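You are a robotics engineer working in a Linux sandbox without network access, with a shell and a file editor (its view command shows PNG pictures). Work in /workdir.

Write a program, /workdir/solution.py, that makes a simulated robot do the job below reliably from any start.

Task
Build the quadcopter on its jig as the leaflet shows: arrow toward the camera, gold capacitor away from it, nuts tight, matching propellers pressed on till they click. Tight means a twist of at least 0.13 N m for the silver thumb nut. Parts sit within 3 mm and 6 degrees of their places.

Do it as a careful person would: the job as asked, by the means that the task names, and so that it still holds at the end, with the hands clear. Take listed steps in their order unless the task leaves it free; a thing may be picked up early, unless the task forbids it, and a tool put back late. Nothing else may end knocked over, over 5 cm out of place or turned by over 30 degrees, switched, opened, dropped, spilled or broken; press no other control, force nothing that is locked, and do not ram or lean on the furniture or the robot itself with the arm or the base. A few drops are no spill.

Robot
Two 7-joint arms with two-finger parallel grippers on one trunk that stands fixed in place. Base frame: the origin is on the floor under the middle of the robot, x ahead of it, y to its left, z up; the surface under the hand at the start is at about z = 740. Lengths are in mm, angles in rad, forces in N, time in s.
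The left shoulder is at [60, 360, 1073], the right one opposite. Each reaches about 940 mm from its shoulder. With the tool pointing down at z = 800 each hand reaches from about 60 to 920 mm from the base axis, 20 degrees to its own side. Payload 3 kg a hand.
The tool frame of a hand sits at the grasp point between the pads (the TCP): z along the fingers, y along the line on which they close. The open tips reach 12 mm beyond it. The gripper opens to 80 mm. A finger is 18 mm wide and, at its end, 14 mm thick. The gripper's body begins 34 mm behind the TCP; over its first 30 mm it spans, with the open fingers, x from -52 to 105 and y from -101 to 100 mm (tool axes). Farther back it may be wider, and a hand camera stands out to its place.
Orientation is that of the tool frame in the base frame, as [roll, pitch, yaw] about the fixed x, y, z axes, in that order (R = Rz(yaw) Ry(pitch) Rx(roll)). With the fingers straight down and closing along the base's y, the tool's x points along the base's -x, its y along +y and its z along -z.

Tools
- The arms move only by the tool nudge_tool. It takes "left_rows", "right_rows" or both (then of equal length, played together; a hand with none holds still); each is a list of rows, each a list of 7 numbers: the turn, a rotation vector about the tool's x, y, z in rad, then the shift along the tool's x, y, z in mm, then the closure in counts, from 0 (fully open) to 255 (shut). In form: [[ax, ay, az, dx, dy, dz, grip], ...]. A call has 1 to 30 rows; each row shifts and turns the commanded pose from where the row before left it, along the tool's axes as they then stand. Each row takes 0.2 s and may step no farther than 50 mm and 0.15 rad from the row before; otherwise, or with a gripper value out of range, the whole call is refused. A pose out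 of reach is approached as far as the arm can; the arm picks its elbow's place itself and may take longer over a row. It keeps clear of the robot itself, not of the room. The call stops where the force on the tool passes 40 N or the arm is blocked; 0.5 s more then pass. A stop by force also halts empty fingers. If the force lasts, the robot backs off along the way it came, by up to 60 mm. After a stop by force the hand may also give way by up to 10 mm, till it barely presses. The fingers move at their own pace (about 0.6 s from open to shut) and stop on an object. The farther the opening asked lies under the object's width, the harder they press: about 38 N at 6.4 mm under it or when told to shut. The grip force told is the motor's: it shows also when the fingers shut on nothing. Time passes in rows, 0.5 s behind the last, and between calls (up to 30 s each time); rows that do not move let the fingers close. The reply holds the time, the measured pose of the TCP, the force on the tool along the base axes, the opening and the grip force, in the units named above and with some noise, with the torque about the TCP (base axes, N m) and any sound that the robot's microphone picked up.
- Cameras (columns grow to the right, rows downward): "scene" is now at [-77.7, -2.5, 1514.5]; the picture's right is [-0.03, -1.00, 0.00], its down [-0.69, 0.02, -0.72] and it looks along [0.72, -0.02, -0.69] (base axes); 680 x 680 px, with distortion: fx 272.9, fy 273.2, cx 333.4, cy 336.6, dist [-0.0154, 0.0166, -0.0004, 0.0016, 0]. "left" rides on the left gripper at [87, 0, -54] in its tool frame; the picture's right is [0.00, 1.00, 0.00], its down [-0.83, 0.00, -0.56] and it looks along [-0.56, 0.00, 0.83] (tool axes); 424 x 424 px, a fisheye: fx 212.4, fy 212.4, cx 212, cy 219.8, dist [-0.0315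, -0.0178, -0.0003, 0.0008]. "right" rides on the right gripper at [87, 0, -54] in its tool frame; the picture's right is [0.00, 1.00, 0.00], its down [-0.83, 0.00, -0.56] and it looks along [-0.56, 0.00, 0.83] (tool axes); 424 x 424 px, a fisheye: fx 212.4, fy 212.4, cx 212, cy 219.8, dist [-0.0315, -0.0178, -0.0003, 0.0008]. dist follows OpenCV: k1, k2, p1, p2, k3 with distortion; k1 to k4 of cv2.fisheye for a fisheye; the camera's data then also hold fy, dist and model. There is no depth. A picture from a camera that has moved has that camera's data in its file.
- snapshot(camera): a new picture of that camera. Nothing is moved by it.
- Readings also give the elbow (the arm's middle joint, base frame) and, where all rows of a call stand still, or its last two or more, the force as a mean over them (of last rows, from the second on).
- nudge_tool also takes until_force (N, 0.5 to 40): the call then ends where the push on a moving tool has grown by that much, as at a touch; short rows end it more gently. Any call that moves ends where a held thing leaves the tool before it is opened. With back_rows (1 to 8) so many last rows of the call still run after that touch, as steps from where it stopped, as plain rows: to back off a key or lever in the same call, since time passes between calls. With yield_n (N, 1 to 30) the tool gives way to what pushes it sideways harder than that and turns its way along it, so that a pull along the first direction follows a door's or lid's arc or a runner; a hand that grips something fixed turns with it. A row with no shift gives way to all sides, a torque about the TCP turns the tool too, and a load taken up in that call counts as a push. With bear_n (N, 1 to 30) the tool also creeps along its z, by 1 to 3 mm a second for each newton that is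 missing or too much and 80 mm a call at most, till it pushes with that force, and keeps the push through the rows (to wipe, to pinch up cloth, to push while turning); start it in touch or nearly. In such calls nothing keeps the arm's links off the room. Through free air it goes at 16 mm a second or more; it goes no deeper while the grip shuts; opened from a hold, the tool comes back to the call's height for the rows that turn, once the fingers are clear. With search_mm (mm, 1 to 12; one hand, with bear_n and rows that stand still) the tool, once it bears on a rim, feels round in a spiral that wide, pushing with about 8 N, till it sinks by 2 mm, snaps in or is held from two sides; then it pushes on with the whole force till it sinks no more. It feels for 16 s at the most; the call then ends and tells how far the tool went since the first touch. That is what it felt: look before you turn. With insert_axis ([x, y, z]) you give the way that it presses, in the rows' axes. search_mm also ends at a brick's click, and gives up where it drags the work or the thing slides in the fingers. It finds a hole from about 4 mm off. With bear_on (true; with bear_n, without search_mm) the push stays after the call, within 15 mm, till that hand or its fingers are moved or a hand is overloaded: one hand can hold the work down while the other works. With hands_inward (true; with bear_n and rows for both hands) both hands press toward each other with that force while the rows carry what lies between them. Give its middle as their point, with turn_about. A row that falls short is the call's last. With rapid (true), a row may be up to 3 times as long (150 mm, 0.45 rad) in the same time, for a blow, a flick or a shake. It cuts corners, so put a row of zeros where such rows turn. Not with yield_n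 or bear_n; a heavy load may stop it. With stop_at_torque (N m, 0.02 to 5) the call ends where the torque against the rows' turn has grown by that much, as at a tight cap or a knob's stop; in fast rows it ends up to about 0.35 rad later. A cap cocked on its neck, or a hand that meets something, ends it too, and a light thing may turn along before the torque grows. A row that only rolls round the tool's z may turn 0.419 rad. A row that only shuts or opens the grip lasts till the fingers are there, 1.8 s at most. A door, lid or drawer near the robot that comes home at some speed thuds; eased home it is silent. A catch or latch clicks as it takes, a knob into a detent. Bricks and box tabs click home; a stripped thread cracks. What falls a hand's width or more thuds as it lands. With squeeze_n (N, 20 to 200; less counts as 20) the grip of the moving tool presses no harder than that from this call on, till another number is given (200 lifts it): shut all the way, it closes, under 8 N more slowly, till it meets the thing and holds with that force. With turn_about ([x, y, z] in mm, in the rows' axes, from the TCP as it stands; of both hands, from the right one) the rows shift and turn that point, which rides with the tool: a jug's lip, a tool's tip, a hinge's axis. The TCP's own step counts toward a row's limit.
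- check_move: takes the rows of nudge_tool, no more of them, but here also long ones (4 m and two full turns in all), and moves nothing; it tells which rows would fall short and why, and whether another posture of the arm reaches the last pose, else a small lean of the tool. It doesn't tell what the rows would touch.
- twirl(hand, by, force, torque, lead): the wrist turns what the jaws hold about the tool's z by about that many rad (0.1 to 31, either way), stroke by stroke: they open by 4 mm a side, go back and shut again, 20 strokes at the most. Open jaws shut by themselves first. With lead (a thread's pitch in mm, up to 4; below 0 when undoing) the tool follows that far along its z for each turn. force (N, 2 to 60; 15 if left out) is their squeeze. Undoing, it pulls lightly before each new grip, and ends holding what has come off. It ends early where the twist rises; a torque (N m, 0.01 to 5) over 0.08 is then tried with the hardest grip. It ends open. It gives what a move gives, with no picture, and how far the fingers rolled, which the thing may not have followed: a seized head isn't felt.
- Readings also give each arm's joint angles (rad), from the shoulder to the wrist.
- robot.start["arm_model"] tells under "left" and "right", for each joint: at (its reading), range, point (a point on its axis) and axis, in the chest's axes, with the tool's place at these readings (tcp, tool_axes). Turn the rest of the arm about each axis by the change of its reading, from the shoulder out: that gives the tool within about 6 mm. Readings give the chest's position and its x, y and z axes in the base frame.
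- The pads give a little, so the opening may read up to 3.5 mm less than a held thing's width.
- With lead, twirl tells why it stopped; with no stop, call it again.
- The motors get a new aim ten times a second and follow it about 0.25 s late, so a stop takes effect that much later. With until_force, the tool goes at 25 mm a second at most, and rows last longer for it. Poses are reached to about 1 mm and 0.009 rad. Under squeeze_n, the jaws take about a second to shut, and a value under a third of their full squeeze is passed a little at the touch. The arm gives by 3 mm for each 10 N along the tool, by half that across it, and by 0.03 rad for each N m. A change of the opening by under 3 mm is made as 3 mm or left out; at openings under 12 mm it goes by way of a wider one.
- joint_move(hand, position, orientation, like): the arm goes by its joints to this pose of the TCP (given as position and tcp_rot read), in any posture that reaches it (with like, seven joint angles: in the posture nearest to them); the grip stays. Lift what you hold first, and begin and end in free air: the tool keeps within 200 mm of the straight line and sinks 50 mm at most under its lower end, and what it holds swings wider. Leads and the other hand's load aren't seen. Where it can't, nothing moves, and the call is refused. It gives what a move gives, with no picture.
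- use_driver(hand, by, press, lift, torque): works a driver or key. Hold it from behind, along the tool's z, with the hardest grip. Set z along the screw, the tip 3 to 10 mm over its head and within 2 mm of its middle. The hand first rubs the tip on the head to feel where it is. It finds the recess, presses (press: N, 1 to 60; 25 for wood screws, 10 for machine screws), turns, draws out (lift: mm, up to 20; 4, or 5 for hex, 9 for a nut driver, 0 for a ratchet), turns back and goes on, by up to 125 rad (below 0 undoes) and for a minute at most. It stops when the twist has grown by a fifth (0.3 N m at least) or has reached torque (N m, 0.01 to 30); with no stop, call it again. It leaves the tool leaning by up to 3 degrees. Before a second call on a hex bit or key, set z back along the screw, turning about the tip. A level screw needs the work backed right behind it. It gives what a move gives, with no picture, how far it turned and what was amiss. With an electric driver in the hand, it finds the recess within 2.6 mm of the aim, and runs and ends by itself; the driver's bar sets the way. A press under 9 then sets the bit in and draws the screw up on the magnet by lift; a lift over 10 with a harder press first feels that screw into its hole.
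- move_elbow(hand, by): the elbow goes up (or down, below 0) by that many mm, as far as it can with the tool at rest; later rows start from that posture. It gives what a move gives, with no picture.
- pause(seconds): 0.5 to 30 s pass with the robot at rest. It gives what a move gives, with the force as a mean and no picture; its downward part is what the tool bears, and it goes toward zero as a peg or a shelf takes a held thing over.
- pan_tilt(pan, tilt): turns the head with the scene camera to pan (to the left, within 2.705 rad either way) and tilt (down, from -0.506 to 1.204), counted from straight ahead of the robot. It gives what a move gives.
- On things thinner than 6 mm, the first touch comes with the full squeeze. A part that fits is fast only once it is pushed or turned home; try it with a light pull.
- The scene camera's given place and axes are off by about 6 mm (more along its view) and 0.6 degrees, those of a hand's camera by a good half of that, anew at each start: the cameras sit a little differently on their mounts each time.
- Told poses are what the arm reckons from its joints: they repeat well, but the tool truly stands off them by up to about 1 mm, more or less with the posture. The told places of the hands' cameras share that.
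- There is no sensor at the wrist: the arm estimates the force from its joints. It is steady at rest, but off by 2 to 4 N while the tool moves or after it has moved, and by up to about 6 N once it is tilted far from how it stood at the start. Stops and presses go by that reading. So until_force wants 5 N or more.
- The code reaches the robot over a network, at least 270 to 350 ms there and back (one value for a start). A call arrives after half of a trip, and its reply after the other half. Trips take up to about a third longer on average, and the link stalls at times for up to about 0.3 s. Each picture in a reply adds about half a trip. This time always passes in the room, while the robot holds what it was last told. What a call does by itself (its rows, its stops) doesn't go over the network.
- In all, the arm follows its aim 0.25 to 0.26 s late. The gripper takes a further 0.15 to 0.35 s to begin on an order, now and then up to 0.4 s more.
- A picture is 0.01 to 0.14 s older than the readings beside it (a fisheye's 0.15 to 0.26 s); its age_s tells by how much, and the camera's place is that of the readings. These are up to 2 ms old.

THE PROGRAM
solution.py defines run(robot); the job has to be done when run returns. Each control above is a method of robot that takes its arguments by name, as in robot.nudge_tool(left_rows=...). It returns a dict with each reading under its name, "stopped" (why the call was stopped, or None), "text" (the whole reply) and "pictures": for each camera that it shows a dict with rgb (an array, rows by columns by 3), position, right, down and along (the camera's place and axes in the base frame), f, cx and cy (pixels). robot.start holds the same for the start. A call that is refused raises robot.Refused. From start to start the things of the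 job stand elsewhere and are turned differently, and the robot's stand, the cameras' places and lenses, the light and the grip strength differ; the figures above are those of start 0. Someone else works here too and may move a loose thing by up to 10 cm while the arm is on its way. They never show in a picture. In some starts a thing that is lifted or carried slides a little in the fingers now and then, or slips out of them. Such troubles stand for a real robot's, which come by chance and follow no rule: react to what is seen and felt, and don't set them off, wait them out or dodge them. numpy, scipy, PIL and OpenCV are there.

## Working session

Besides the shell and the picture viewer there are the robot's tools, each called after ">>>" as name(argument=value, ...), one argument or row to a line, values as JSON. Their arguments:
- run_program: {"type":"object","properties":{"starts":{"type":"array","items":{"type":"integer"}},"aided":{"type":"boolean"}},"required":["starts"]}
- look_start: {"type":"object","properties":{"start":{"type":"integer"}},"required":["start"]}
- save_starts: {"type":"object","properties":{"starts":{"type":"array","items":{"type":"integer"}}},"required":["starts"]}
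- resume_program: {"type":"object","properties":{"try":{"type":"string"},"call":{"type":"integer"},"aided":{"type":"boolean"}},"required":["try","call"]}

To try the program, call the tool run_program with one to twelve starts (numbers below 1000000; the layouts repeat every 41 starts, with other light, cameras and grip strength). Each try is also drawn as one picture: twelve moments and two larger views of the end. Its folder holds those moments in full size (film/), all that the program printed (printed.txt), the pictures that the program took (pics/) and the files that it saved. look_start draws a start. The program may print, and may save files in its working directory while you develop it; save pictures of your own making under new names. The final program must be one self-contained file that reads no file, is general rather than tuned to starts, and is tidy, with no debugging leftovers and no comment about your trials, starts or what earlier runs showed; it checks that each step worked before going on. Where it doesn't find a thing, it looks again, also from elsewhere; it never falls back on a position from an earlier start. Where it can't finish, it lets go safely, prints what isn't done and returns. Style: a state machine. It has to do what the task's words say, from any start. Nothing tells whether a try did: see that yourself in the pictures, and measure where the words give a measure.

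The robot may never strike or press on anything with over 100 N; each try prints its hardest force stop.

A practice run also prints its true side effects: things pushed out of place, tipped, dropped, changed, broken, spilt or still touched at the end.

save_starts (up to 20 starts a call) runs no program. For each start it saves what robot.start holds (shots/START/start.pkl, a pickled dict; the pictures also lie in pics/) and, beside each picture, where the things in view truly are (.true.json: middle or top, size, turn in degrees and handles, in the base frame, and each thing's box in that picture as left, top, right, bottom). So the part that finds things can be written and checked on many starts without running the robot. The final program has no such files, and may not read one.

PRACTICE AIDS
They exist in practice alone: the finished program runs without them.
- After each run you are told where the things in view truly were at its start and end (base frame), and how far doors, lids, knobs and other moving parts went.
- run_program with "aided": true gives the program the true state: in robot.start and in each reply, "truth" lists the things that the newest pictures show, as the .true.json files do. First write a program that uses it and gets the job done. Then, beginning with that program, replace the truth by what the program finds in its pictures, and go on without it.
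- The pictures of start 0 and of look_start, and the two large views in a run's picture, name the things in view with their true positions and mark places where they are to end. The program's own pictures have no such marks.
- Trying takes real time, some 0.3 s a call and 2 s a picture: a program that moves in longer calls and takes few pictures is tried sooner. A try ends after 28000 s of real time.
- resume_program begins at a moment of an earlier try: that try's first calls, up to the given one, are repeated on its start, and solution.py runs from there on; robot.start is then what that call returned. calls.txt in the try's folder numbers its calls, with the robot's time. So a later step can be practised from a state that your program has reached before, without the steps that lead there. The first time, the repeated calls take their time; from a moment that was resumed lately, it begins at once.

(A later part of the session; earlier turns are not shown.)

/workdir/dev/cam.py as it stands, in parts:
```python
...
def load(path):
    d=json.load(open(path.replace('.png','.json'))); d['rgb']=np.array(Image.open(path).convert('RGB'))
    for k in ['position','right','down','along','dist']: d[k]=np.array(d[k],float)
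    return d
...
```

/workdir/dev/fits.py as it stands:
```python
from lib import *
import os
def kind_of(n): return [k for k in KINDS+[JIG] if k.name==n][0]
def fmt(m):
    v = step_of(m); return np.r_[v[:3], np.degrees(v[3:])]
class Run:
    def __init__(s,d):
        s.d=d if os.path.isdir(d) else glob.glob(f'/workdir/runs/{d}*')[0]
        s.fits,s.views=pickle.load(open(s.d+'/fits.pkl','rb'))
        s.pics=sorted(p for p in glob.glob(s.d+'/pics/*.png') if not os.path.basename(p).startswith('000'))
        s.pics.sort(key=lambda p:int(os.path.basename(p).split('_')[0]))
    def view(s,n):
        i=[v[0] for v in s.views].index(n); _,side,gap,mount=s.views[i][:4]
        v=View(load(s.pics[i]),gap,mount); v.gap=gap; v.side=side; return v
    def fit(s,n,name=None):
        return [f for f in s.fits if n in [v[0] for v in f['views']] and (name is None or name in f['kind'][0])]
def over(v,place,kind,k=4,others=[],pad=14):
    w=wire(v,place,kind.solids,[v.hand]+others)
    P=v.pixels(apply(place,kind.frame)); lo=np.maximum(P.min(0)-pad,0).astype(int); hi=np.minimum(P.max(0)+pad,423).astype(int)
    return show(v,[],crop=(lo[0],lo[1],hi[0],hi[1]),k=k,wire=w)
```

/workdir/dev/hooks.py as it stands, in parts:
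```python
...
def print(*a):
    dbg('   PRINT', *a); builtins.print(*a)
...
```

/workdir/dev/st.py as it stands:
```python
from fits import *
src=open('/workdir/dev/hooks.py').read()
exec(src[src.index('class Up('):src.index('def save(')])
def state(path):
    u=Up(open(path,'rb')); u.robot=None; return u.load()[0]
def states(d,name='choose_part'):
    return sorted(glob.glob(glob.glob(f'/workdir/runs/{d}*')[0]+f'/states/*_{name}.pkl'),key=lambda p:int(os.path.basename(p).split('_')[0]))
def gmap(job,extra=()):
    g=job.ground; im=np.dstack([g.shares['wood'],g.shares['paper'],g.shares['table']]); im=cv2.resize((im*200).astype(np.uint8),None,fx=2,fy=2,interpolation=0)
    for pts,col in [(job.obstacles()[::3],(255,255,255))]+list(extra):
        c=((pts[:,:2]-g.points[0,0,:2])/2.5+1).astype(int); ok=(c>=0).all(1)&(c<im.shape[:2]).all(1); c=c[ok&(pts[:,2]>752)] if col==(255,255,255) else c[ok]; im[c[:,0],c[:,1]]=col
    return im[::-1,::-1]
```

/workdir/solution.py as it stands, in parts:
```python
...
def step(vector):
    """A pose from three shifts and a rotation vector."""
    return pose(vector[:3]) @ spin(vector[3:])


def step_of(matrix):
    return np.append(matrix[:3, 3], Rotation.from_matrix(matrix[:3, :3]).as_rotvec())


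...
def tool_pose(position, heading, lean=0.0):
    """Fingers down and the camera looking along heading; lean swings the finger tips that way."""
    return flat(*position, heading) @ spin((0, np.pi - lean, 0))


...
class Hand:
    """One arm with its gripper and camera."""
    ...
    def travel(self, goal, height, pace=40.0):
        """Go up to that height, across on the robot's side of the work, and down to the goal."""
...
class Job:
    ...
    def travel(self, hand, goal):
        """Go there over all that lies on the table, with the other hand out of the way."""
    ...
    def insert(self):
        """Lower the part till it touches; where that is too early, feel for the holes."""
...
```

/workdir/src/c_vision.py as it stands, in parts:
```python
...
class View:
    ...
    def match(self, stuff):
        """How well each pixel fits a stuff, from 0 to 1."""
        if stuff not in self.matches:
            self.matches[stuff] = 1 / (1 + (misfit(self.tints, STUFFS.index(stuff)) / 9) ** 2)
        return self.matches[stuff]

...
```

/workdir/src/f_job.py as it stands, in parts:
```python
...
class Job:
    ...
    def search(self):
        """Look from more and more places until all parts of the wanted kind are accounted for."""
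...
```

View /tmp/m.png

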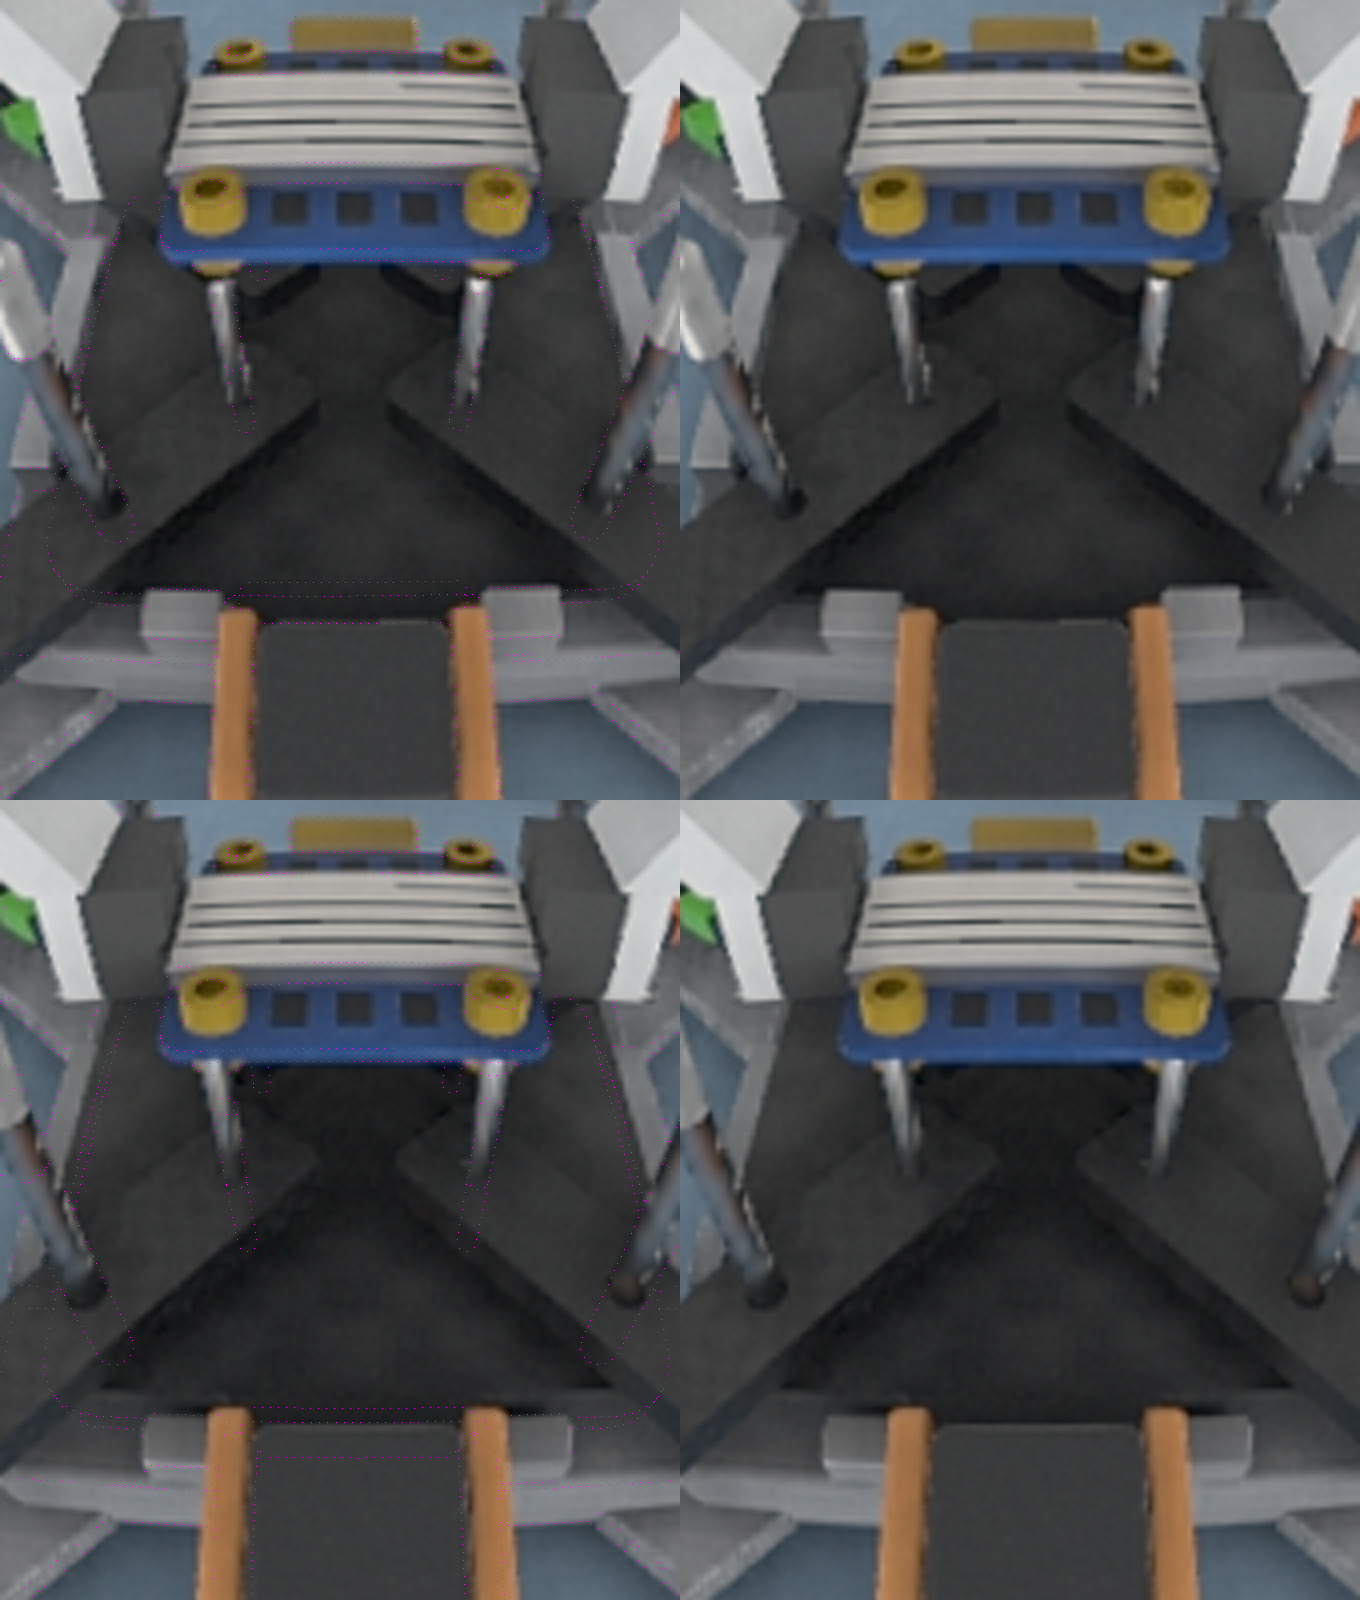

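```bash
cd /workdir && python3 - <<'E'
import glob,re,collections
import numpy as np
cnt=collections.Counter(); 
for f in sorted(glob.glob('runs/0[12]*/log.txt')):
    L=open(f).read().split('\n')
    for i,l in enumerate(L):
        m=re.match(r'\[(\d+)\] insert (.*?) \(',l)
        if not m: continue
        kind=re.sub(r'(far|near) (left|right) ','',m.group(2))
        j=i+1; blk=[]
        while j<len(L) and not L[j].startswith('['): blk.append(L[j]); j+=1
        s=[b for b in blk if 'search_mm' in b]
        cnt[kind,bool(s)]+=1
        if s:
            pre=[b for b in L[i-3:i] if 'part vs' in b]
            print(f[5:-8],m.group(1),m.group(2),'| pre',pre[-1][16:60] if pre else '')
            for b in blk:
                if b.strip().startswith('#'):
                    w=re.search(r"first touch': '(.*?)'",b)
                    print('      ',re.search(r'-> (p\[.*?\] F\[.*?\])',b).group(1), w.group(1) if w else '', re.search(r"hand\): (.{0,40})",b).group(1) if 'hand): ' in b else '')
                else: print('   ',b[:80])
print(sorted(cnt.items()))
E
```

```text
010_start8 167 speed controller | pre [-0.42  0.34 27.38 -0.01 -0.17  0.02]
       p[750.2, 0.5, 785.5] F[-2.2, -0.9, -0.8]  the force on the tool change', 'stopped 
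       p[749.0, -0.5, 785.1] F[0.8, 3.3, 1.5] [-1.6, -1.0, -0.5] 
       part vs seat [-1.04 -0.17  2.78  0.45 -1.66  0.41]
011_start5 320 top plate | pre [ 0.42  0.   18.73 -0.22  0.19 -0.16]
       p[751.5, -0.2, 830.6] F[-2.3, -2.0, -0.2]  the force on the tool changed', 'stopped
       p[749.9, -1.2, 815.7] F[-1.4, 1.7, -0.3] [-1.1, -1.4, -14.9] it sank and bears again, or is held from
       part vs seat [-0.61 -0.56  0.33 -0.1   0.3   0.14]
012_start3 158 speed controller | pre [ 0.21 -0.43 26.81 -0.14  0.01  0.1 ]
       p[752.2, -2.3, 805.3] F[2.0, 0.3, 1.3]  the force on the tool changed', 'stopped
       p[751.9, -0.5, 782.3] F[0.9, 0.4, 2.0] [0.0, 1.2, 0.1] it sank and bears again, or is held from
       part vs seat [ 0.04  1.61 -0.39 -0.26 -0.1  -0.01]
012_start4 194 flight controller | pre [ 0.17  0.31 17.18 -0.11 -0.15  0.1 ]
       p[742.5, -0.7, 795.8] F[0.4, 1.3, 3.5]  the force on the tool change', 'stopped 
       p[741.5, -0.5, 794.5] F[13.7, 3.1, 8.7] [-1.5, 0.3, -1.0] 
       part vs seat [-0.3   0.73  0.78  0.06 -0.96  0.1 ]
012_start8 187 flight controller | pre [-0.01 -0.2  17.67 -0.1  -0.32  0.03]
       p[748.7, 0.5, 794.4] F[-2.4, -1.6, -1.4]  the force on the tool change', 'stopped 
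       p[748.5, 1.2, 793.0] F[-6.6, 0.4, 6.8] [0.0, 0.2, 0.0] 
       part vs seat [-0.26  0.69  0.37  0.14 -0.15  0.29]
012_start8 296 top plate | pre [-0.64 -0.05 19.   -0.17  0.17 -0.03]
       p[751.1, 1.3, 829.1] F[-1.4, -0.4, -1.3]  the force on the tool changed', 'stopped
       p[750.2, 1.0, 815.1] F[-2.5, 0.9, -1.4] [-0.7, -0.3, -13.9] it sank and bears again, or is held from
       part vs seat [-0.59  0.01 -0.21 -0.05 -0.   -0.03]
014_start7 161 near left motor arm | pre [ 0.03  0.59 54.68 -0.25  0.11  0.16]
       p[695.9, 53.7, 795.5] F[0.6, 1.7, 1.9]  the force on the tool changed', 'stopped
       p[694.4, 53.7, 790.3] F[1.5, -0.3, 8.6] [-1.5, -0.3, -5.1] 
       part vs seat [ 0.51  2.15 19.48  0.23 -1.31  1.25]
017_start44 149 near left motor arm | pre [ 0.28  0.16 53.89 -0.06  0.31 -0.2 ] held [
       p[806.3, -56.1, 789.3] F[0.1, 0.9, -2.1]  
       p[806.2, -56.4, 784.3] F[0.3, -2.2, 1.1]  the force on the tool changed', 'stopped
       p[806.9, -56.4, 778.4] F[-1.3, -0.7, 2.8] [0.2, -0.2, -5.8] it sank and bears again, or is held from
       part vs seat [-0.3   0.51 -3.04  0.21  3.    0.01] held [-1.55 -0.01  2.1  -0
017_start44 260 near left sleeve | pre [-0.28 -0.23 48.38 -0.08  0.22  0.  ] held [
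       p[781.8, -32.7, 840.7] F[0.1, 1.4, -2.6]  the force on the tool changed', 'stopped
       p[782.5, -32.3, 794.4] F[-0.9, 0.0, -1.1] [0.9, 0.6, -46.4] it sank and bears again, or is held from
       part vs seat [ 1.18  1.07 -3.72 -0.2  -0.18 -0.  ] held [-0.33 -0.02  2.22  0
017_start44 664 near right propeller | pre [-0.03 -0.02 13.6   0.04 -0.02  0.07] held [
       p[837.6, 88.0, 809.6] F[-1.4, 0.5, -0.5]  the force on the tool changed ', 'stoppe
       p[839.5, 88.3, 803.7] F[-12.4, 1.9, 8.9] [0.8, 0.3, -0.3] 
       part vs seat [ 1.77 -0.92  1.3  -0.14  0.12 -0.28] held [ 0.31 -0.12 -0.66  0
017_start44 769 near left propeller | pre [-0.55  0.21 13.93 -0.16 -0.04  0.23] held [
       p[836.0, -88.5, 811.7] F[-2.1, -0.8, -0.5]  the force on the tool changed', 'stops s
       p[838.5, -85.7, 805.4] F[-3.3, -1.3, -0.8] [2.4, 3.0, -0.5] it sank and bears again, or is held from
       part vs seat [-0.63  4.49  0.95  0.36 -0.34  0.51] held [ 0.22 -0.09  0.7  -0
017_start44 785 near left propeller | pre [ 0.84  0.37 13.95  0.21  0.16  0.06] held [
       p[838.7, -85.9, 811.6] F[-0.2, -1.4, -1.2]  the force on the tool changed', 'stops s
       p[838.7, -85.2, 805.5] F[-1.8, -2.2, -1.0] [-0.1, 0.3, 0.0] it sank and bears again, or is held from
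       part vs seat [-0.22  1.12  0.77  0.47 -0.23 -0.13] held [ 0.05 -0.06  0.59 -1
017_start44 816 near left propeller | pre [ 0.49 -0.31 14.04  0.08  0.12 -0.08] held [
       p[835.9, -85.7, 812.0] F[-1.5, -2.5, 0.2]  the force on the tool changed', 'stops s
       p[837.7, -84.7, 805.3] F[0.4, -2.5, 1.2] [1.4, 0.8, 0.0] it sank and bears again, or is held from
       part vs seat [ 1.16  1.41  0.67 -0.09 -0.32  0.18] held [-2.01 -0.05  1.1  -0
017_start46 476 far right propeller | pre [-0.26 -0.32 14.02 -0.14 -0.19  0.13] held [
       p[657.6, 91.3, 813.4] F[-0.1, 0.8, 1.4]  the force on the tool changed ', 'stoppe
       p[659.2, 91.1, 805.5] F[0.5, -0.2, 2.3] [1.5, 0.0, -7.8] it sank and bears again, or is held from
       part vs seat [ 1.73  0.97  1.27  0.66 -0.9   0.01] held [-1.88  0.2   1.29 -0
017_start46 629 near right propeller | pre [ 0.14  0.19 14.14 -0.01  0.07 -0.27] held [
       p[838.6, 85.7, 808.7] F[-0.7, 0.6, -0.1]  the force on the tool changed ', 'stoppe
       p[835.9, 88.4, 803.2] F[-0.1, 1.7, 6.6] [-2.9, 2.7, 0.0] 
       part vs seat [ 0.03  3.89  2.15 -0.   -0.24  0.22] held [-0.39 -0.05 -0.56  0
017_start46 686 near left propeller | pre [ 0.33  0.45 14.09  0.02  0.31  0.21] held [
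       p[837.3, -87.2, 810.1] F[-1.1, 1.0, -0.9]  the force on the tool changed', 'stopped
       p[834.5, -89.7, 804.3] F[1.9, 2.1, 1.6] [-3.0, -2.5, 0.1] it sank and bears again, or is held from
       part vs seat [-0.5  -3.25  1.41  0.59 -0.08  0.44] held [ 0.32  0.06 -0.04 -0
017_start46 726 near left propeller | pre [ 0.35  0.43 14.58  0.09  0.01  0.09] held [
       p[835.3, -88.2, 810.0] F[0.4, -0.9, 0.5]  the force on the tool changed', 'stopped
       p[836.7, -85.1, 803.7] F[2.0, -4.8, 7.6] [1.0, 2.8, -0.2] 
       part vs seat [-1.73  3.35  1.21  0.66 -0.51  0.62] held [-0.14  0.08 -0.14 -0
017_start46 761 near left propeller | pre [ 0.01  0.53 13.55  0.27  0.03  0.01] held [
       p[838.0, -86.1, 810.1] F[0.5, 0.2, -1.3]  the force on the tool changed', 'stopped
       p[836.4, -88.6, 803.6] F[-2.3, 1.1, 7.6] [-1.6, -2.7, -0.3] 
       part vs seat [ 0.05 -2.71  0.75  0.44  0.07  1.38] held [ 0.62  0.16 -0.02 -0
017_start56 590 far right propeller | pre [ 0.02 -0.   14.27  0.06  0.14 -0.08] held [
       p[836.7, -87.3, 810.4] F[0.3, 0.6, 2.0]  the force on the tool changed', 'stopped
       p[837.5, -87.9, 804.2] F[-0.7, -0.2, 1.4] [0.8, -0.4, 0.1] it sank and bears again, or is held from
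       part vs seat [0.75 0.94 0.77 0.04 0.25 1.07] held [ 0.2   0.23  0.17 -0.15 -0
017_start61 570 far right propeller | pre [-0.01  0.05 13.95 -0.26  0.11  0.05] held [
       p[838.4, -84.8, 809.4] F[-2.7, -1.2, -0.9]  the force on the tool changed', 'stopped
       p[838.6, -85.3, 803.4] F[-0.9, -1.1, 7.0] [0.2, -0.3, 0.0] 
       part vs seat [ 1.58  0.02  0.67  0.22 -0.08  0.72] held [-0.88 -0.01 -1.56 -0
017_start61 648 near right propeller | pre [ 0.35  0.02 13.43 -0.22 -0.07 -0.05] held [
       p[662.6, -89.8, 809.2] F[-2.7, -2.8, 0.6]  the force on the tool changed', 'stopped
       p[660.7, -87.9, 802.7] F[-7.6, -9.1, 9.3] [-2.0, 2.0, 0.0] 
       part vs seat [ 0.1   2.66  1.63 -0.41 -0.14 -0.62] held [ 0.02  0.27 -0.22  0
017_start71 499 far right propeller | pre [ 0.02  0.58 13.68 -0.14 -0.15 -0.24] held [
       p[661.4, 88.0, 809.7] F[-0.4, -1.1, 2.0]  the force on the tool changed ', 'stoppe
       p[660.1, 88.1, 803.5] F[0.0, 0.2, 1.3] [-1.1, 0.2, 0.1] it sank and bears again, or is held from
       part vs seat [-1.13 -0.62  1.29  0.08 -0.6  -0.43] held [ 0.6  -0.18  0.1  -0
017_start71 669 near left propeller | pre [-0.08  0.39 14.47 -0.03 -0.33  0.  ] held [
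       p[834.5, -89.1, 811.1] F[0.0, 0.3, -0.3]  the force on the tool changed', 'stopped
       p[833.5, -88.6, 805.3] F[1.8, 0.9, 0.4] [-1.2, 0.0, 0.2] it sank and bears again, or is held from
       part vs seat [-0.64 -0.37  1.48  0.31 -0.33 -0.1 ] held [ 0.08 -0.04  0.32 -0
017_start76 195 speed controller | pre [ 0.03  0.59 27.04  0.12  0.26  0.1 ] held [
       p[750.3, 0.9, 806.3] F[0.8, 1.6, -0.6]  the force on the tool changed', 'stopped
       p[749.8, -0.1, 783.0] F[-7.7, 2.9, 7.4] [0.0, -0.4, -0.1] 
       part vs seat [ 0.01 -0.24 -0.26 -0.3   0.37  0.24] held [ 0.29 -0.    0.68  0
017_start76 624 far right propeller | pre [-0.47  0.14 13.9  -0.18  0.19  0.01] held [
       p[839.6, -85.5, 810.9] F[-0.2, 2.4, -1.5]  the force on the tool changed', 'stopped
       p[840.0, -84.4, 804.4] F[-2.1, -0.4, 1.4] [0.0, 0.9, -0.1] it sank and bears again, or is held from
       part vs seat [-0.54  1.34  1.11  0.28 -0.19 -0.19] held [ 0.8   0.05  0.19 -0
017_start78 554 far right propeller | pre [-0.22 -0.33 14.23  0.01 -0.17 -0.12] held [
       p[838.3, -86.6, 811.0] F[-1.1, 1.8, 0.0]  the force on the tool changed', 'stopped
       p[838.1, -85.9, 804.3] F[-0.7, 1.0, 2.0] [-0.4, 0.3, -6.6] it sank and bears again, or is held from
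       part vs seat [-1.54  0.29  1.53 -0.37 -0.49 -0.08] held [ 2.01  0.25 -0.68 -0
017_start78 609 far right propeller | pre [ 0.22  0.12 13.95 -0.31  0.24 -0.01] held [
       p[839.0, -86.5, 809.4] F[-0.7, 0.6, -1.2]  the force on the tool changed', 'stopped
       p[838.9, -86.2, 802.6] F[0.2, 1.2, -0.3] [-0.3, 0.0, -6.2] it sank and bears again, or is held from
       part vs seat [-1.28  0.67  1.15  0.64  0.03  0.19] held [ 2.26  0.24 -2.47 -0
020_start54 633 far right propeller | pre [-0.12 -0.33 13.82  0.33 -0.06  0.22] held [
       p[837.9, -87.6, 809.7] F[-0.6, -0.2, 2.6]  the force on the tool changed', 'stopped
       p[838.3, -86.7, 805.3] F[-0.4, -4.5, 9.6] [0.5, 0.5, -0.1] 
       part vs seat [ 0.22 -1.79  0.91  0.25 -0.28  0.96] held [-0.76 -0.04 -0.06  0
020_start57 236 far left sleeve | pre [-0.37 -0.06 48.93 -0.03  0.07  0.  ] held [
       p[780.5, 32.6, 839.8] F[1.5, -1.8, 1.6]  the force on the tool changed', 'stops s
       p[781.4, 32.2, 794.9] F[0.4, -1.3, 0.9] [0.5, -0.6, -45.0] it sank and bears again, or is held from
       part vs seat [ 2.16 -0.25 -0.96  0.66 -2.91  0.02] held [ 0.2   0.    0.12 -0
020_start57 261 far right sleeve | pre [-0.18 -0.29 48.16 -0.01 -0.23 -0.  ] held [
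       p[779.6, -30.7, 839.6] F[0.6, -0.8, 1.7]  the force on the tool changed', 'stops s
       p[781.2, -32.1, 793.9] F[0.4, -0.3, 3.3] [1.3, -1.6, -45.5] it sank and bears again, or is held from
       part vs seat [ 1.83 -0.96 -2.93  0.39 -0.23  0.  ] held [-1.31  0.14  1.77  0
020_start62 180 flight controller | pre [ 0.37 -0.06 17.31  0.27  0.11 -0.12] held [
       p[747.7, 0.3, 810.5] F[0.3, 0.6, 0.9]  the force on the tool changed', 'stopped
       p[747.9, 1.0, 798.2] F[-12.8, -4.3, 9.3] [0.1, 0.7, -0.2] 
       part vs seat [-0.17  1.03 -0.18 -0.   -0.06 -0.04] held [ 0.53 -0.    4.05  0
020_start62 221 far right sleeve | pre [-0.38 -0.04 48.19 -0.24  0.04  0.  ] held [
       p[782.0, -31.5, 841.4] F[-1.9, 0.4, 0.8]  the force on the tool changed', 'stopped
       p[781.1, -31.1, 796.2] F[-0.7, 1.2, 2.5] [-0.9, 0.4, -45.1] it sank and bears again, or is held from
       part vs seat [-1.32  0.18  0.68 -0.42  0.84  0.  ] held [-0.16 -0.01 -0.45 -0
020_start65 187 speed controller | pre [ 0.13 -0.46 27.33  0.26 -0.14 -0.18] held [
       p[752.0, -0.5, 805.3] F[0.7, -0.3, 1.0]  the force on the tool changed', 'stopped
       p[754.3, 0.6, 801.1] F[-2.1, -0.6, 0.2] [2.4, 1.0, -4.0] it sank and bears again, or is held from
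       PRINT speed controller: the part doesn't go down on its posts
       part vs seat [ 3.29  0.76 25.63 -0.03  0.04  0.17] held [ 0.6  -0.02  0.51 -0
020_start65 195 speed controller | pre [ 0.32  0.65 26.96  0.02  0.12  0.2 ] held [
       p[752.0, 0.5, 807.6] F[-1.0, -1.1, 0.9]  the force on the tool changed', 'stopped
       p[755.2, 0.8, 804.1] F[-2.4, -0.9, 0.0] [3.0, 0.1, -3.0] it sank and bears again, or is held from
       PRINT speed controller: the part doesn't go down on its posts
       part vs seat [ 2.85  0.82 26.71 -0.55  2.87  0.03] held [ 0.65 -0.03  0.49 -0
020_start65 231 speed controller | pre [ 0.61 -0.46 27.54  0.13  0.11 -0.09] held [
       p[751.3, -0.5, 808.1] F[-0.5, -0.9, -1.7]  the force on the tool changed', 'stops s
       p[748.8, -1.4, 806.1] F[-0.9, -1.5, -0.7] [-2.4, -1.2, -1.8] it sank and bears again, or is held from
       p[749.0, -0.9, 810.0] F[-1.0, -1.2, -2.7]  
       PRINT speed controller: the part doesn't go down on its posts
       part vs seat [-2.13 -0.35 26.85  0.99  1.02  0.5 ] held [ 0.28  0.16  0.82  1
020_start65 238 speed controller | pre [-0.32 -0.26 27.09 -0.04 -0.04  0.24] held [
       p[751.1, -1.1, 808.3] F[-0.9, -0.4, -1.3]  the force on the tool changed', 'stops s
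       p[748.8, 1.7, 805.9] F[-0.5, 1.9, -0.2] [-1.9, 2.3, -2.4] it sank and bears again, or is held from
       p[749.2, 1.1, 808.8] F[-2.1, 2.0, -1.8]  
       PRINT speed controller: the part doesn't go down on its posts
       part vs seat [-1.79  1.57 26.    0.07  2.25  0.36] held [ 0.21  0.17  0.89  1
020_start65 269 speed controller | pre [-0.26  0.29 26.64 -0.02 -0.11  0.32] held [
       p[751.3, 0.4, 807.0] F[-1.7, -0.1, -1.2]  the force on the tool changed', 'stops s
       p[754.0, 0.4, 805.2] F[-1.8, -0.9, 0.0] [2.5, -0.3, -1.8] it sank and bears again, or is held from
       p[754.2, 0.9, 809.8] F[-0.1, -0.1, -4.4]  
       PRINT speed controller: the part doesn't go down on its posts
       part vs seat [ 2.95  1.23 27.36  0.5   1.1   0.2 ] held [ 0.74 -0.05  0.54 -0
020_start65 274 speed controller | pre [ 0.32  0.61 26.65  0.25  0.28  0.21] held [
       p[752.4, 0.1, 807.6] F[0.0, -0.7, -0.5]  the force on the tool changed', 'stops s
       p[754.6, -0.9, 805.1] F[-1.7, 0.0, -1.2] [2.3, -1.6, -2.3] it sank and bears again, or is held from
       p[754.7, -0.8, 809.7] F[-0.4, -1.1, -2.1]  
       PRINT speed controller: the part doesn't go down on its posts
       part vs seat [ 3.31 -0.32 27.06  0.94  1.15  0.31] held [ 0.93 -0.07  0.41 -0
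020_start75 410 near right sleeve | pre [-0.25 -0.07 48.05 -0.13  0.03  0.  ] held [
       p[717.7, -31.2, 824.6] F[1.7, 0.6, -0.7]  the force on the tool change', 'stopped 
       p[716.5, -34.5, 825.6] F[-0.4, 4.1, -0.1] [-1.2, -3.3, 1.0] it sank and bears again, or is held from
       PRINT near right sleeve: the part doesn't go down on its posts
       part vs seat [-1.17 -4.25 48.45  0.68 -0.6   0.  ] held [ 0.3  -0.06  0.12 -0
020_start75 415 near right sleeve | pre [-0.32  0.03 49.    0.2  -0.29  0.  ] held [
       p[717.0, -32.2, 824.4] F[0.9, 2.0, 1.3]  the force on the tool change', 'stopped 
       p[716.5, -33.3, 823.9] F[1.1, 3.5, 0.2] [-0.7, -1.1, -0.2] it sank and bears again, or is held from
       PRINT near right sleeve: the part doesn't go down on its posts
       part vs seat [-1.14 -1.18 49.11  0.78 -0.93  0.01] held [ 0.02 -0.05 -0.28 -0
020_start75 577 near right sleeve | pre [ 0.18  0.08 48.8  -0.01  0.31  0.  ] held [
       p[716.9, -32.5, 823.3] F[0.6, 3.2, 0.0]  the force on the tool change', 'stopped 
       p[718.6, -31.6, 823.5] F[-0.6, 0.8, -0.3] [1.6, 0.8, 0.1] it sank and bears again, or is held from
       PRINT near right sleeve: the part doesn't go down on its posts
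       part vs seat [ 3.31  0.66 48.3  -0.24  0.66  0.  ] held [-0.5  -0.06 -0.16 -0
020_start75 585 near right sleeve | pre [-0.21 -0.13 48.45 -0.31  0.3   0.  ] held [
       p[716.8, -32.6, 838.0] F[1.6, 2.6, -0.8]  the force on the tool changed', 'stopped
       p[718.4, -31.5, 823.5] F[-0.8, -0.3, -0.8] [1.4, 0.4, 0.1] it sank and bears again, or is held from
       PRINT near right sleeve: the part doesn't go down on its posts
       part vs seat [ 2.43 -0.12 47.25 -0.42  0.71  0.  ] held [-0.52 -0.06 -0.21 -0
[(('flight controller', False), 19), (('flight controller', True), 3), (('motor arm', False), 99), (('motor arm', True), 2), (('nut', False), 76), (('propeller', False), 110), (('propeller', True), 18), (('sleeve', False), 79), (('sleeve', True), 8), (('speed controller', False), 19), (('speed controller', True), 9), (('top plate', False), 16), (('top plate', True), 2)]
```

```bash
cd /workdir && ls runs/020_start62 runs/020_start62/film; python3 - <<'E'
import pickle,numpy as np
s=pickle.load(open('shots/0/start.pkl','rb'))
for side in ('left','right'):
    for k,v in s['arm_model'][side].items(): print(side,k,v)
E
grep -c "at its end" runs/0*/log.txt | grep -v ":0"; grep -n "at its end" runs/020_start62/log.txt | head -3 | cut -c1-600
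```

```text
runs/020_start62:
calls.txt
film
film.png
fits.pkl
log.txt
pics
printed.txt
solution.py
states

runs/020_start62/film:
00_0s.png
01_44s.png
02_104s.png
03_182s.png
04_258s.png
05_366s.png
06_592s.png
07_905s.png
08_1219s.png
09_1472s.png
10_1843s.png
11_2045s.png
left at [0.27419, -0.16162, 0.09355, 2.31954, 0.01902, 0.98314, 0.35465]
left range [[-2.86234, 2.86234], [-1.72788, 1.72788], [-2.86234, 2.86234], [0.10472, 3.03687], [-2.86234, 2.86234], [-0.57596, 3.12414], [-3.64774, 2.07694]]
left point [[60.0, 360.0, 0.0], [60.0, 360.0, 0.0], [11.0, 373.8, 311.9], [87.0, 344.4, 325.1], [428.8, 215.5, 180.8], [428.8, 215.5, 180.8], [511.2, 184.7, 73.8]]
left axis [[0.0, 0.0, -1.0], [0.2708, 0.9626, 0.0], [0.1549, -0.0436, -0.987], [0.3584, 0.9334, 0.015], [-0.7799, 0.2905, 0.5544], [0.3486, 0.9373, -0.0007], [0.0004, 0.0006, 1.0]]
left slides [False, False, False, False, False, False, False]
left tcp [511.2, 184.7, -26.2]
left tool_axes [[-1.0, 0.0015, 0.0004], [0.0015, 1.0, -0.0006], [-0.0004, -0.0006, -1.0]]
right at [0.23492, 0.09861, 0.10036, 2.11935, -0.01274, 0.92485, 0.34191]
right range [[-2.86234, 2.86234], [-1.72788, 1.72788], [-2.86234, 2.86234], [0.10472, 3.03687], [-2.86234, 2.86234], [-0.57596, 3.12414], [-3.64774, 2.07694]]
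right point [[60.0, -360.0, 0.0], [60.0, -360.0, 0.0], [90.2, -352.8, 314.5], [167.8, -325.7, 306.4], [503.6, -207.1, 140.9], [503.6, -207.1, 140.9], [586.4, -177.6, 33.8]]
right axis [[0.0, 0.0, 1.0], [-0.2328, 0.9725, 0.0], [0.0957, 0.0229, 0.9951], [-0.3287, 0.9444, 0.0099], [0.7518, 0.2679, -0.6025], [-0.336, 0.9419, -0.0003], [-0.0006, -0.0006, -1.0]]
right slides [False, False, False, False, False, False, False]
right tcp [586.4, -177.6, -66.2]
right tool_axes [[-1.0, -0.0007, 0.0006], [-0.0007, 1.0, -0.0006], [-0.0006, -0.0006, -1.0]]
runs/020_start62/log.txt:8
685:   #634 t1989.0 nudge_tool {} -> p[885.2, 135.1, 801.7] F[2.1, -1.2, 0.1] M[0.13, -0.04, -0.2] g30.0/0.0 {'left hand out of reach, approached as far as the arm can': 'row 1 (row 1: joint 1, 2 at its end (1 is at the shoulder); short by 6.0 mm and 0.0 rad)'}
686:   #635 t1990.5 nudge_tool {'until_force': 7.0} -> p[884.5, 135.3, 793.7] F[1.6, -0.3, -1.1] M[-0.03, -0.05, -0.25] g30.0/0.1 {'left hand out of reach, approached as far as the arm can': 'row 3 (row 3: joint 1, 2 at its end (1 is at the shoulder); short by 5.0 mm and 0.0 rad)'}
687:   #636 t1992.5 nudge_tool {'until_force': 7.0} -> p[882.5, 135.3, 785.0] F[1.1, 0.7, -1.0] M[0.09, -0.17, -0.3] g30.0/0.1 {'left hand out of reach, approached as far as the arm can': 'row 5 (row 5: joint 1, 2 at its end (1 is at the shoulder); short by 4.0 mm and 0.0 rad)'}
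```

View /workdir/runs/020_start62/film.png

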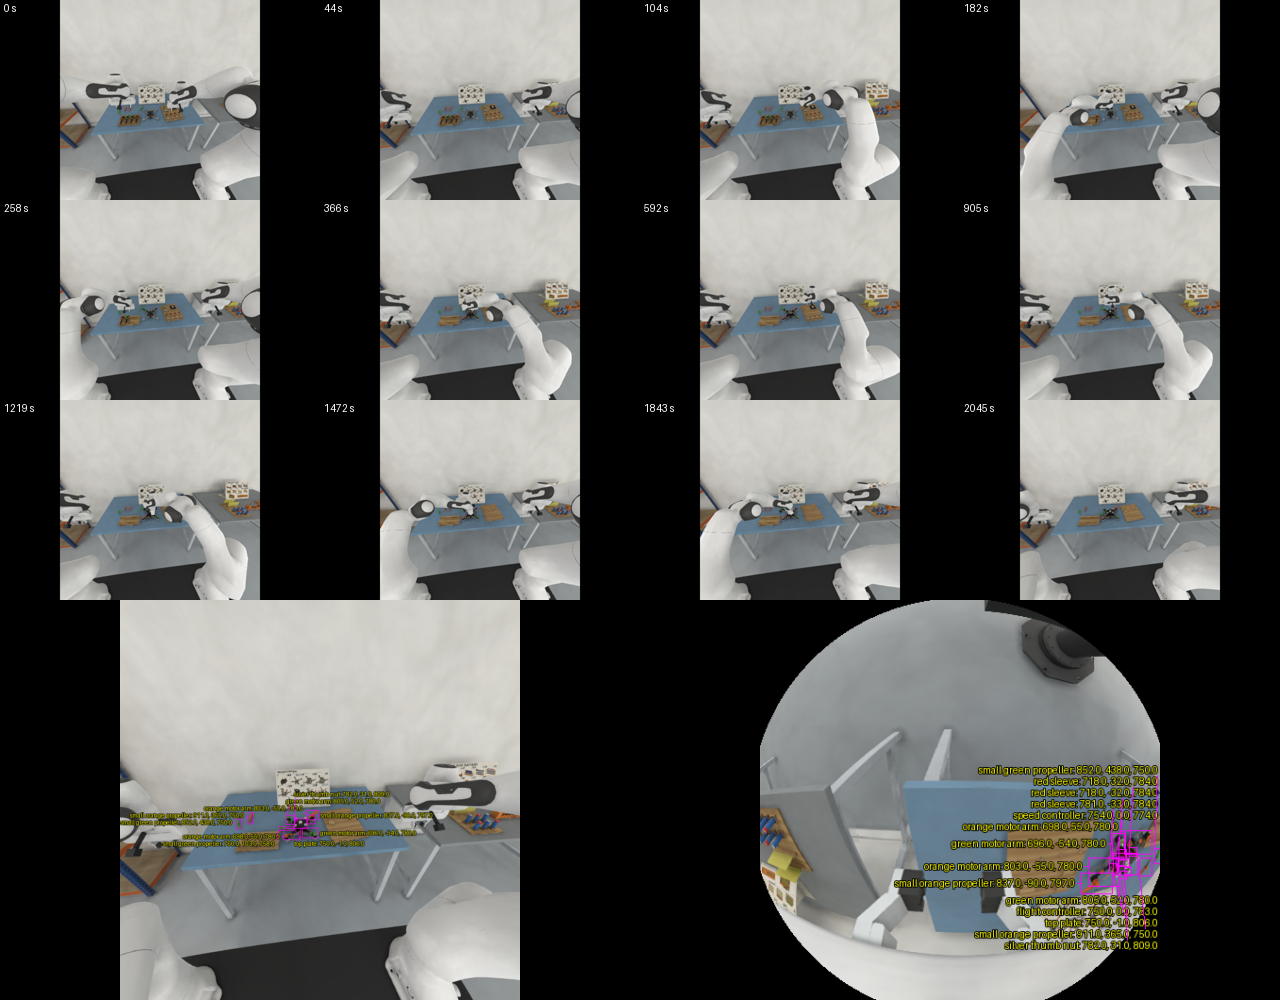

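```bash
cd /workdir && cat > /tmp/a.py <<'E'
import sys; sys.path.insert(0,'/workdir/dev')
from st import *
R=Run('020_start62')
tools={}
for f in R.fits:
    for n,cam,tool,gap in f['views']: tools[n]=tool
side={v[0]:v[1] for v in R.views}
seq=[(n,side[n],np.round(step_of(tools[n]),3).tolist()) for n in sorted(tools)]
print(len(seq)); pickle.dump(seq,open('/tmp/seq.pkl','wb'))
out=[];last=None
for n,s,t in seq:
    if s=='left': out.append(t)
    elif last=='left': out.append(None)
    last=s
print(len(out))
open('/workdir/solution.py','w').write(''.join(open(f).read() for f in sorted(glob.glob('/workdir/src/[a-d]*.py')))+f'''
SEQ={out!r}
def run(robot):
    h=Hand(robot,'left'); r=Hand(robot,'right'); r.travel(tool_pose((440,-540,1020),0),890)
    rd=h._read
    def read(reply):
        h.q=reply['left_joint angles']; h.e=reply['left_elbow']; return rd(reply)
    h._read=read
    for t in SEQ:
        g=tool_pose((440,540,1020),0) if t is None else step(np.array(t))
        if t: g[2,3]=max(g[2,3],850)
        try: h.travel(g,880)
        except robot.Refused as e: print('refused')
        print('park' if t is None else np.round(g[:3,3]), np.round(h.q,2), np.round(h.e))
''')
E
export OMP_NUM_THREADS=1; python3 /tmp/a.py
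```

```text
119
48
```

>>> run_program(
  starts=[62],
  aided=true,
)

```text
start 62: the program ran to its end; ended at 245 s after 98 calls; force stops 0; side effects: none; picture: runs/021_start62/film.png
truly, at the start (base frame, mm): orange motor arm middle [680.0, 352.0, 778.0], turned -1.0 degrees; green motor arm middle [679.0, 292.0, 778.0], turned -1.0 degrees; orange motor arm middle [677.0, 172.0, 778.0], turned -1.0 degrees; green motor arm middle [678.0, 232.0, 778.0], turned -1.0 degrees; speed controller middle [793.0, -215.0, 763.0], turned -82.0 degrees; flight controller middle [879.0, -203.0, 763.0], turned -82.0 degrees; top plate middle [856.0, -332.0, 765.0], turned -82.0 degrees; red sleeve middle [708.0, -211.0, 763.0], turned -82.0 degrees; red sleeve middle [716.0, -270.0, 763.0], turned -82.0 degrees; red sleeve middle [724.0, -330.0, 763.0], turned -82.0 degrees; red sleeve middle [732.0, -389.0, 763.0], turned -82.0 degrees; small orange propeller middle [911.0, 365.0, 750.0], turned -2.0 degrees; small green propeller middle [852.0, 438.0, 750.0], turned 30.0 degrees; small orange propeller middle [910.0, 295.0, 750.0], turned -9.0 degrees; small green propeller middle [889.0, 131.0, 750.0], turned -31.0 degrees; silver thumb nut middle [644.0, -219.0, 755.0], turned -172.0 degrees
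truly, at the end (base frame, mm): orange motor arm middle [680.0, 352.0, 778.0], turned -1.0 degrees; green motor arm middle [679.0, 292.0, 778.0], turned -1.0 degrees; orange motor arm middle [677.0, 172.0, 778.0], turned -1.0 degrees; green motor arm middle [678.0, 232.0, 778.0], turned -1.0 degrees; speed controller middle [793.0, -215.0, 763.0], turned -82.0 degrees; flight controller middle [879.0, -203.0, 763.0], turned -82.0 degrees; top plate middle [856.0, -332.0, 765.0], turned -82.0 degrees; red sleeve middle [708.0, -211.0, 763.0], turned -82.0 degrees; red sleeve middle [716.0, -270.0, 763.0], turned -82.0 degrees; red sleeve middle [724.0, -330.0, 763.0], turned -82.0 degrees; red sleeve middle [732.0, -389.0, 763.0], turned -82.0 degrees; small orange propeller middle [911.0, 365.0, 750.0], turned -2.0 degrees; small green propeller middle [852.0, 438.0, 750.0], turned 30.0 degrees; small orange propeller middle [910.0, 295.0, 750.0], turned -9.0 degrees; small green propeller middle [889.0, 131.0, 750.0], turned -31.0 degrees; silver thumb nut middle [644.0, -219.0, 755.0], turned -172.0 degrees
.23  0.94 -0.53  1.06  1.45] [ 357.  245. 1143.]
park [-0.55 -0.32  0.11  2.56  0.04  0.91 -0.48] [  45.  341. 1399.]
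[755. 291. 850.] [-0.14  0.75  0.28  1.58 -0.26  0.85  0.23] [ 334.  374. 1251.]
[685. 291. 850.] [-0.17  0.56  0.29  1.91 -0.24  0.71  0.25] [ 296.  376. 1298.]
[692. -60. 850.] [ 0.17  1.06  0.66  1.18 -0.64  1.1  -1.49] [ 354.  258. 1172.]
[691. -60. 850.] [ 0.16  1.06  0.66  1.18 -0.61  1.1  -1.52] [ 355.  259. 1170.]
[611. 353. 850.] [-0.92  0.6   0.92  2.17 -0.74  0.72 -2.64] [ 246.  495. 1305.]
[681. 351. 850.] [-0.77  0.75  0.84  1.9  -0.74  0.84 -2.68] [ 287.  493. 1267.]
[696.  54. 850.] [ 0.07  0.81  0.46  1.54 -0.43  0.89 -0.11] [ 336.  303. 1237.]
[695.  54. 850.] [ 0.08  0.8   0.46  1.54 -0.42  0.89 -0.1 ] [ 335.  301. 1239.]
park [-0.62 -0.32  0.18  2.56  0.08  0.91 -0.5 ] [  49.  334. 1398.]
[783.  91. 885.] [ 0.12  0.98  0.39  1.1  -0.35  1.13  0.5 ] [ 359.  293. 1187.]
[783.  32. 870.] [ 0.25  1.13  0.37  0.84 -0.35  1.21  0.54] [ 361.  252. 1138.]
[782.  31. 861.] [ 0.05  1.28  0.88  0.82 -0.87  1.31 -3.19] [ 374.  280. 1113.]
park [-1.39 -0.52  0.92  2.53  0.49  1.   -0.82] [ 105.  236. 1372.]
[762.   8. 914.] [-2.29 -1.15  2.32  0.9   0.76  1.34 -0.3 ] [ 311.  166. 1152.]
[718.  33. 869.] [-2.13 -1.01  2.33  1.34  0.76  1.11 -0.41] [ 269.  139. 1192.]
[718.  32. 860.] [-2.2  -0.96  2.46  1.36  0.65  1.03 -2.38] [ 276.  151. 1201.]
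[798.  89. 876.] [-2.35 -1.25  2.18  0.91  0.94  1.33 -0.2 ] [ 330.  184. 1126.]
[782.  31. 861.] [-2.32 -1.31  2.18  0.82  0.95  1.34 -0.1 ] [ 326.  174. 1109.]
[783.  31. 861.] [-2.4  -1.24  2.41  0.81  0.71  1.28 -1.87] [ 332.  185. 1118.]
park [-1.68 -0.81  1.14  2.5   0.78  1.19 -1.04] [ 156.  164. 1316.]
[763.   7. 908.] [-2.21 -1.26  2.07  0.9   1.02  1.41 -0.36] [ 305.  153. 1133.]
[719.  31. 862.] [-2.   -1.19  2.06  1.31  1.06  1.24 -0.5 ] [ 255.  111. 1154.]
[718.  32. 860.] [-2.08 -1.09  2.22  1.32  0.89  1.16 -2.15] [ 264.  126. 1175.]
[916. 354. 850.] [-2.65 -1.4   2.1   0.95  1.37  0.88 -0.62] [ 374.  273. 1087.]
[906. 296. 850.] [-2.54 -1.38  2.09  1.02  1.37  0.85 -0.58] [ 362.  238. 1092.]
park [-1.69 -0.82  1.15  2.5   0.8   1.2  -1.05] [ 159.  162. 1313.]
[840.  98. 850.] [-2.31 -1.23  2.23  1.19  1.53  0.93 -1.33] [ 321.  172. 1132.]
[885. 135. 850.] [-2.5  -1.35  2.21  0.9   1.51  0.99 -1.24] [ 356.  223. 1092.]
[852. 197. 850.] [-2.47 -1.2   2.24  1.31  1.94  1.15  1.27] [ 345.  216. 1140.]
[886. 137. 850.] [-2.52 -1.32  2.27  1.01  1.92  1.05  1.44] [ 357.  227. 1099.]
```

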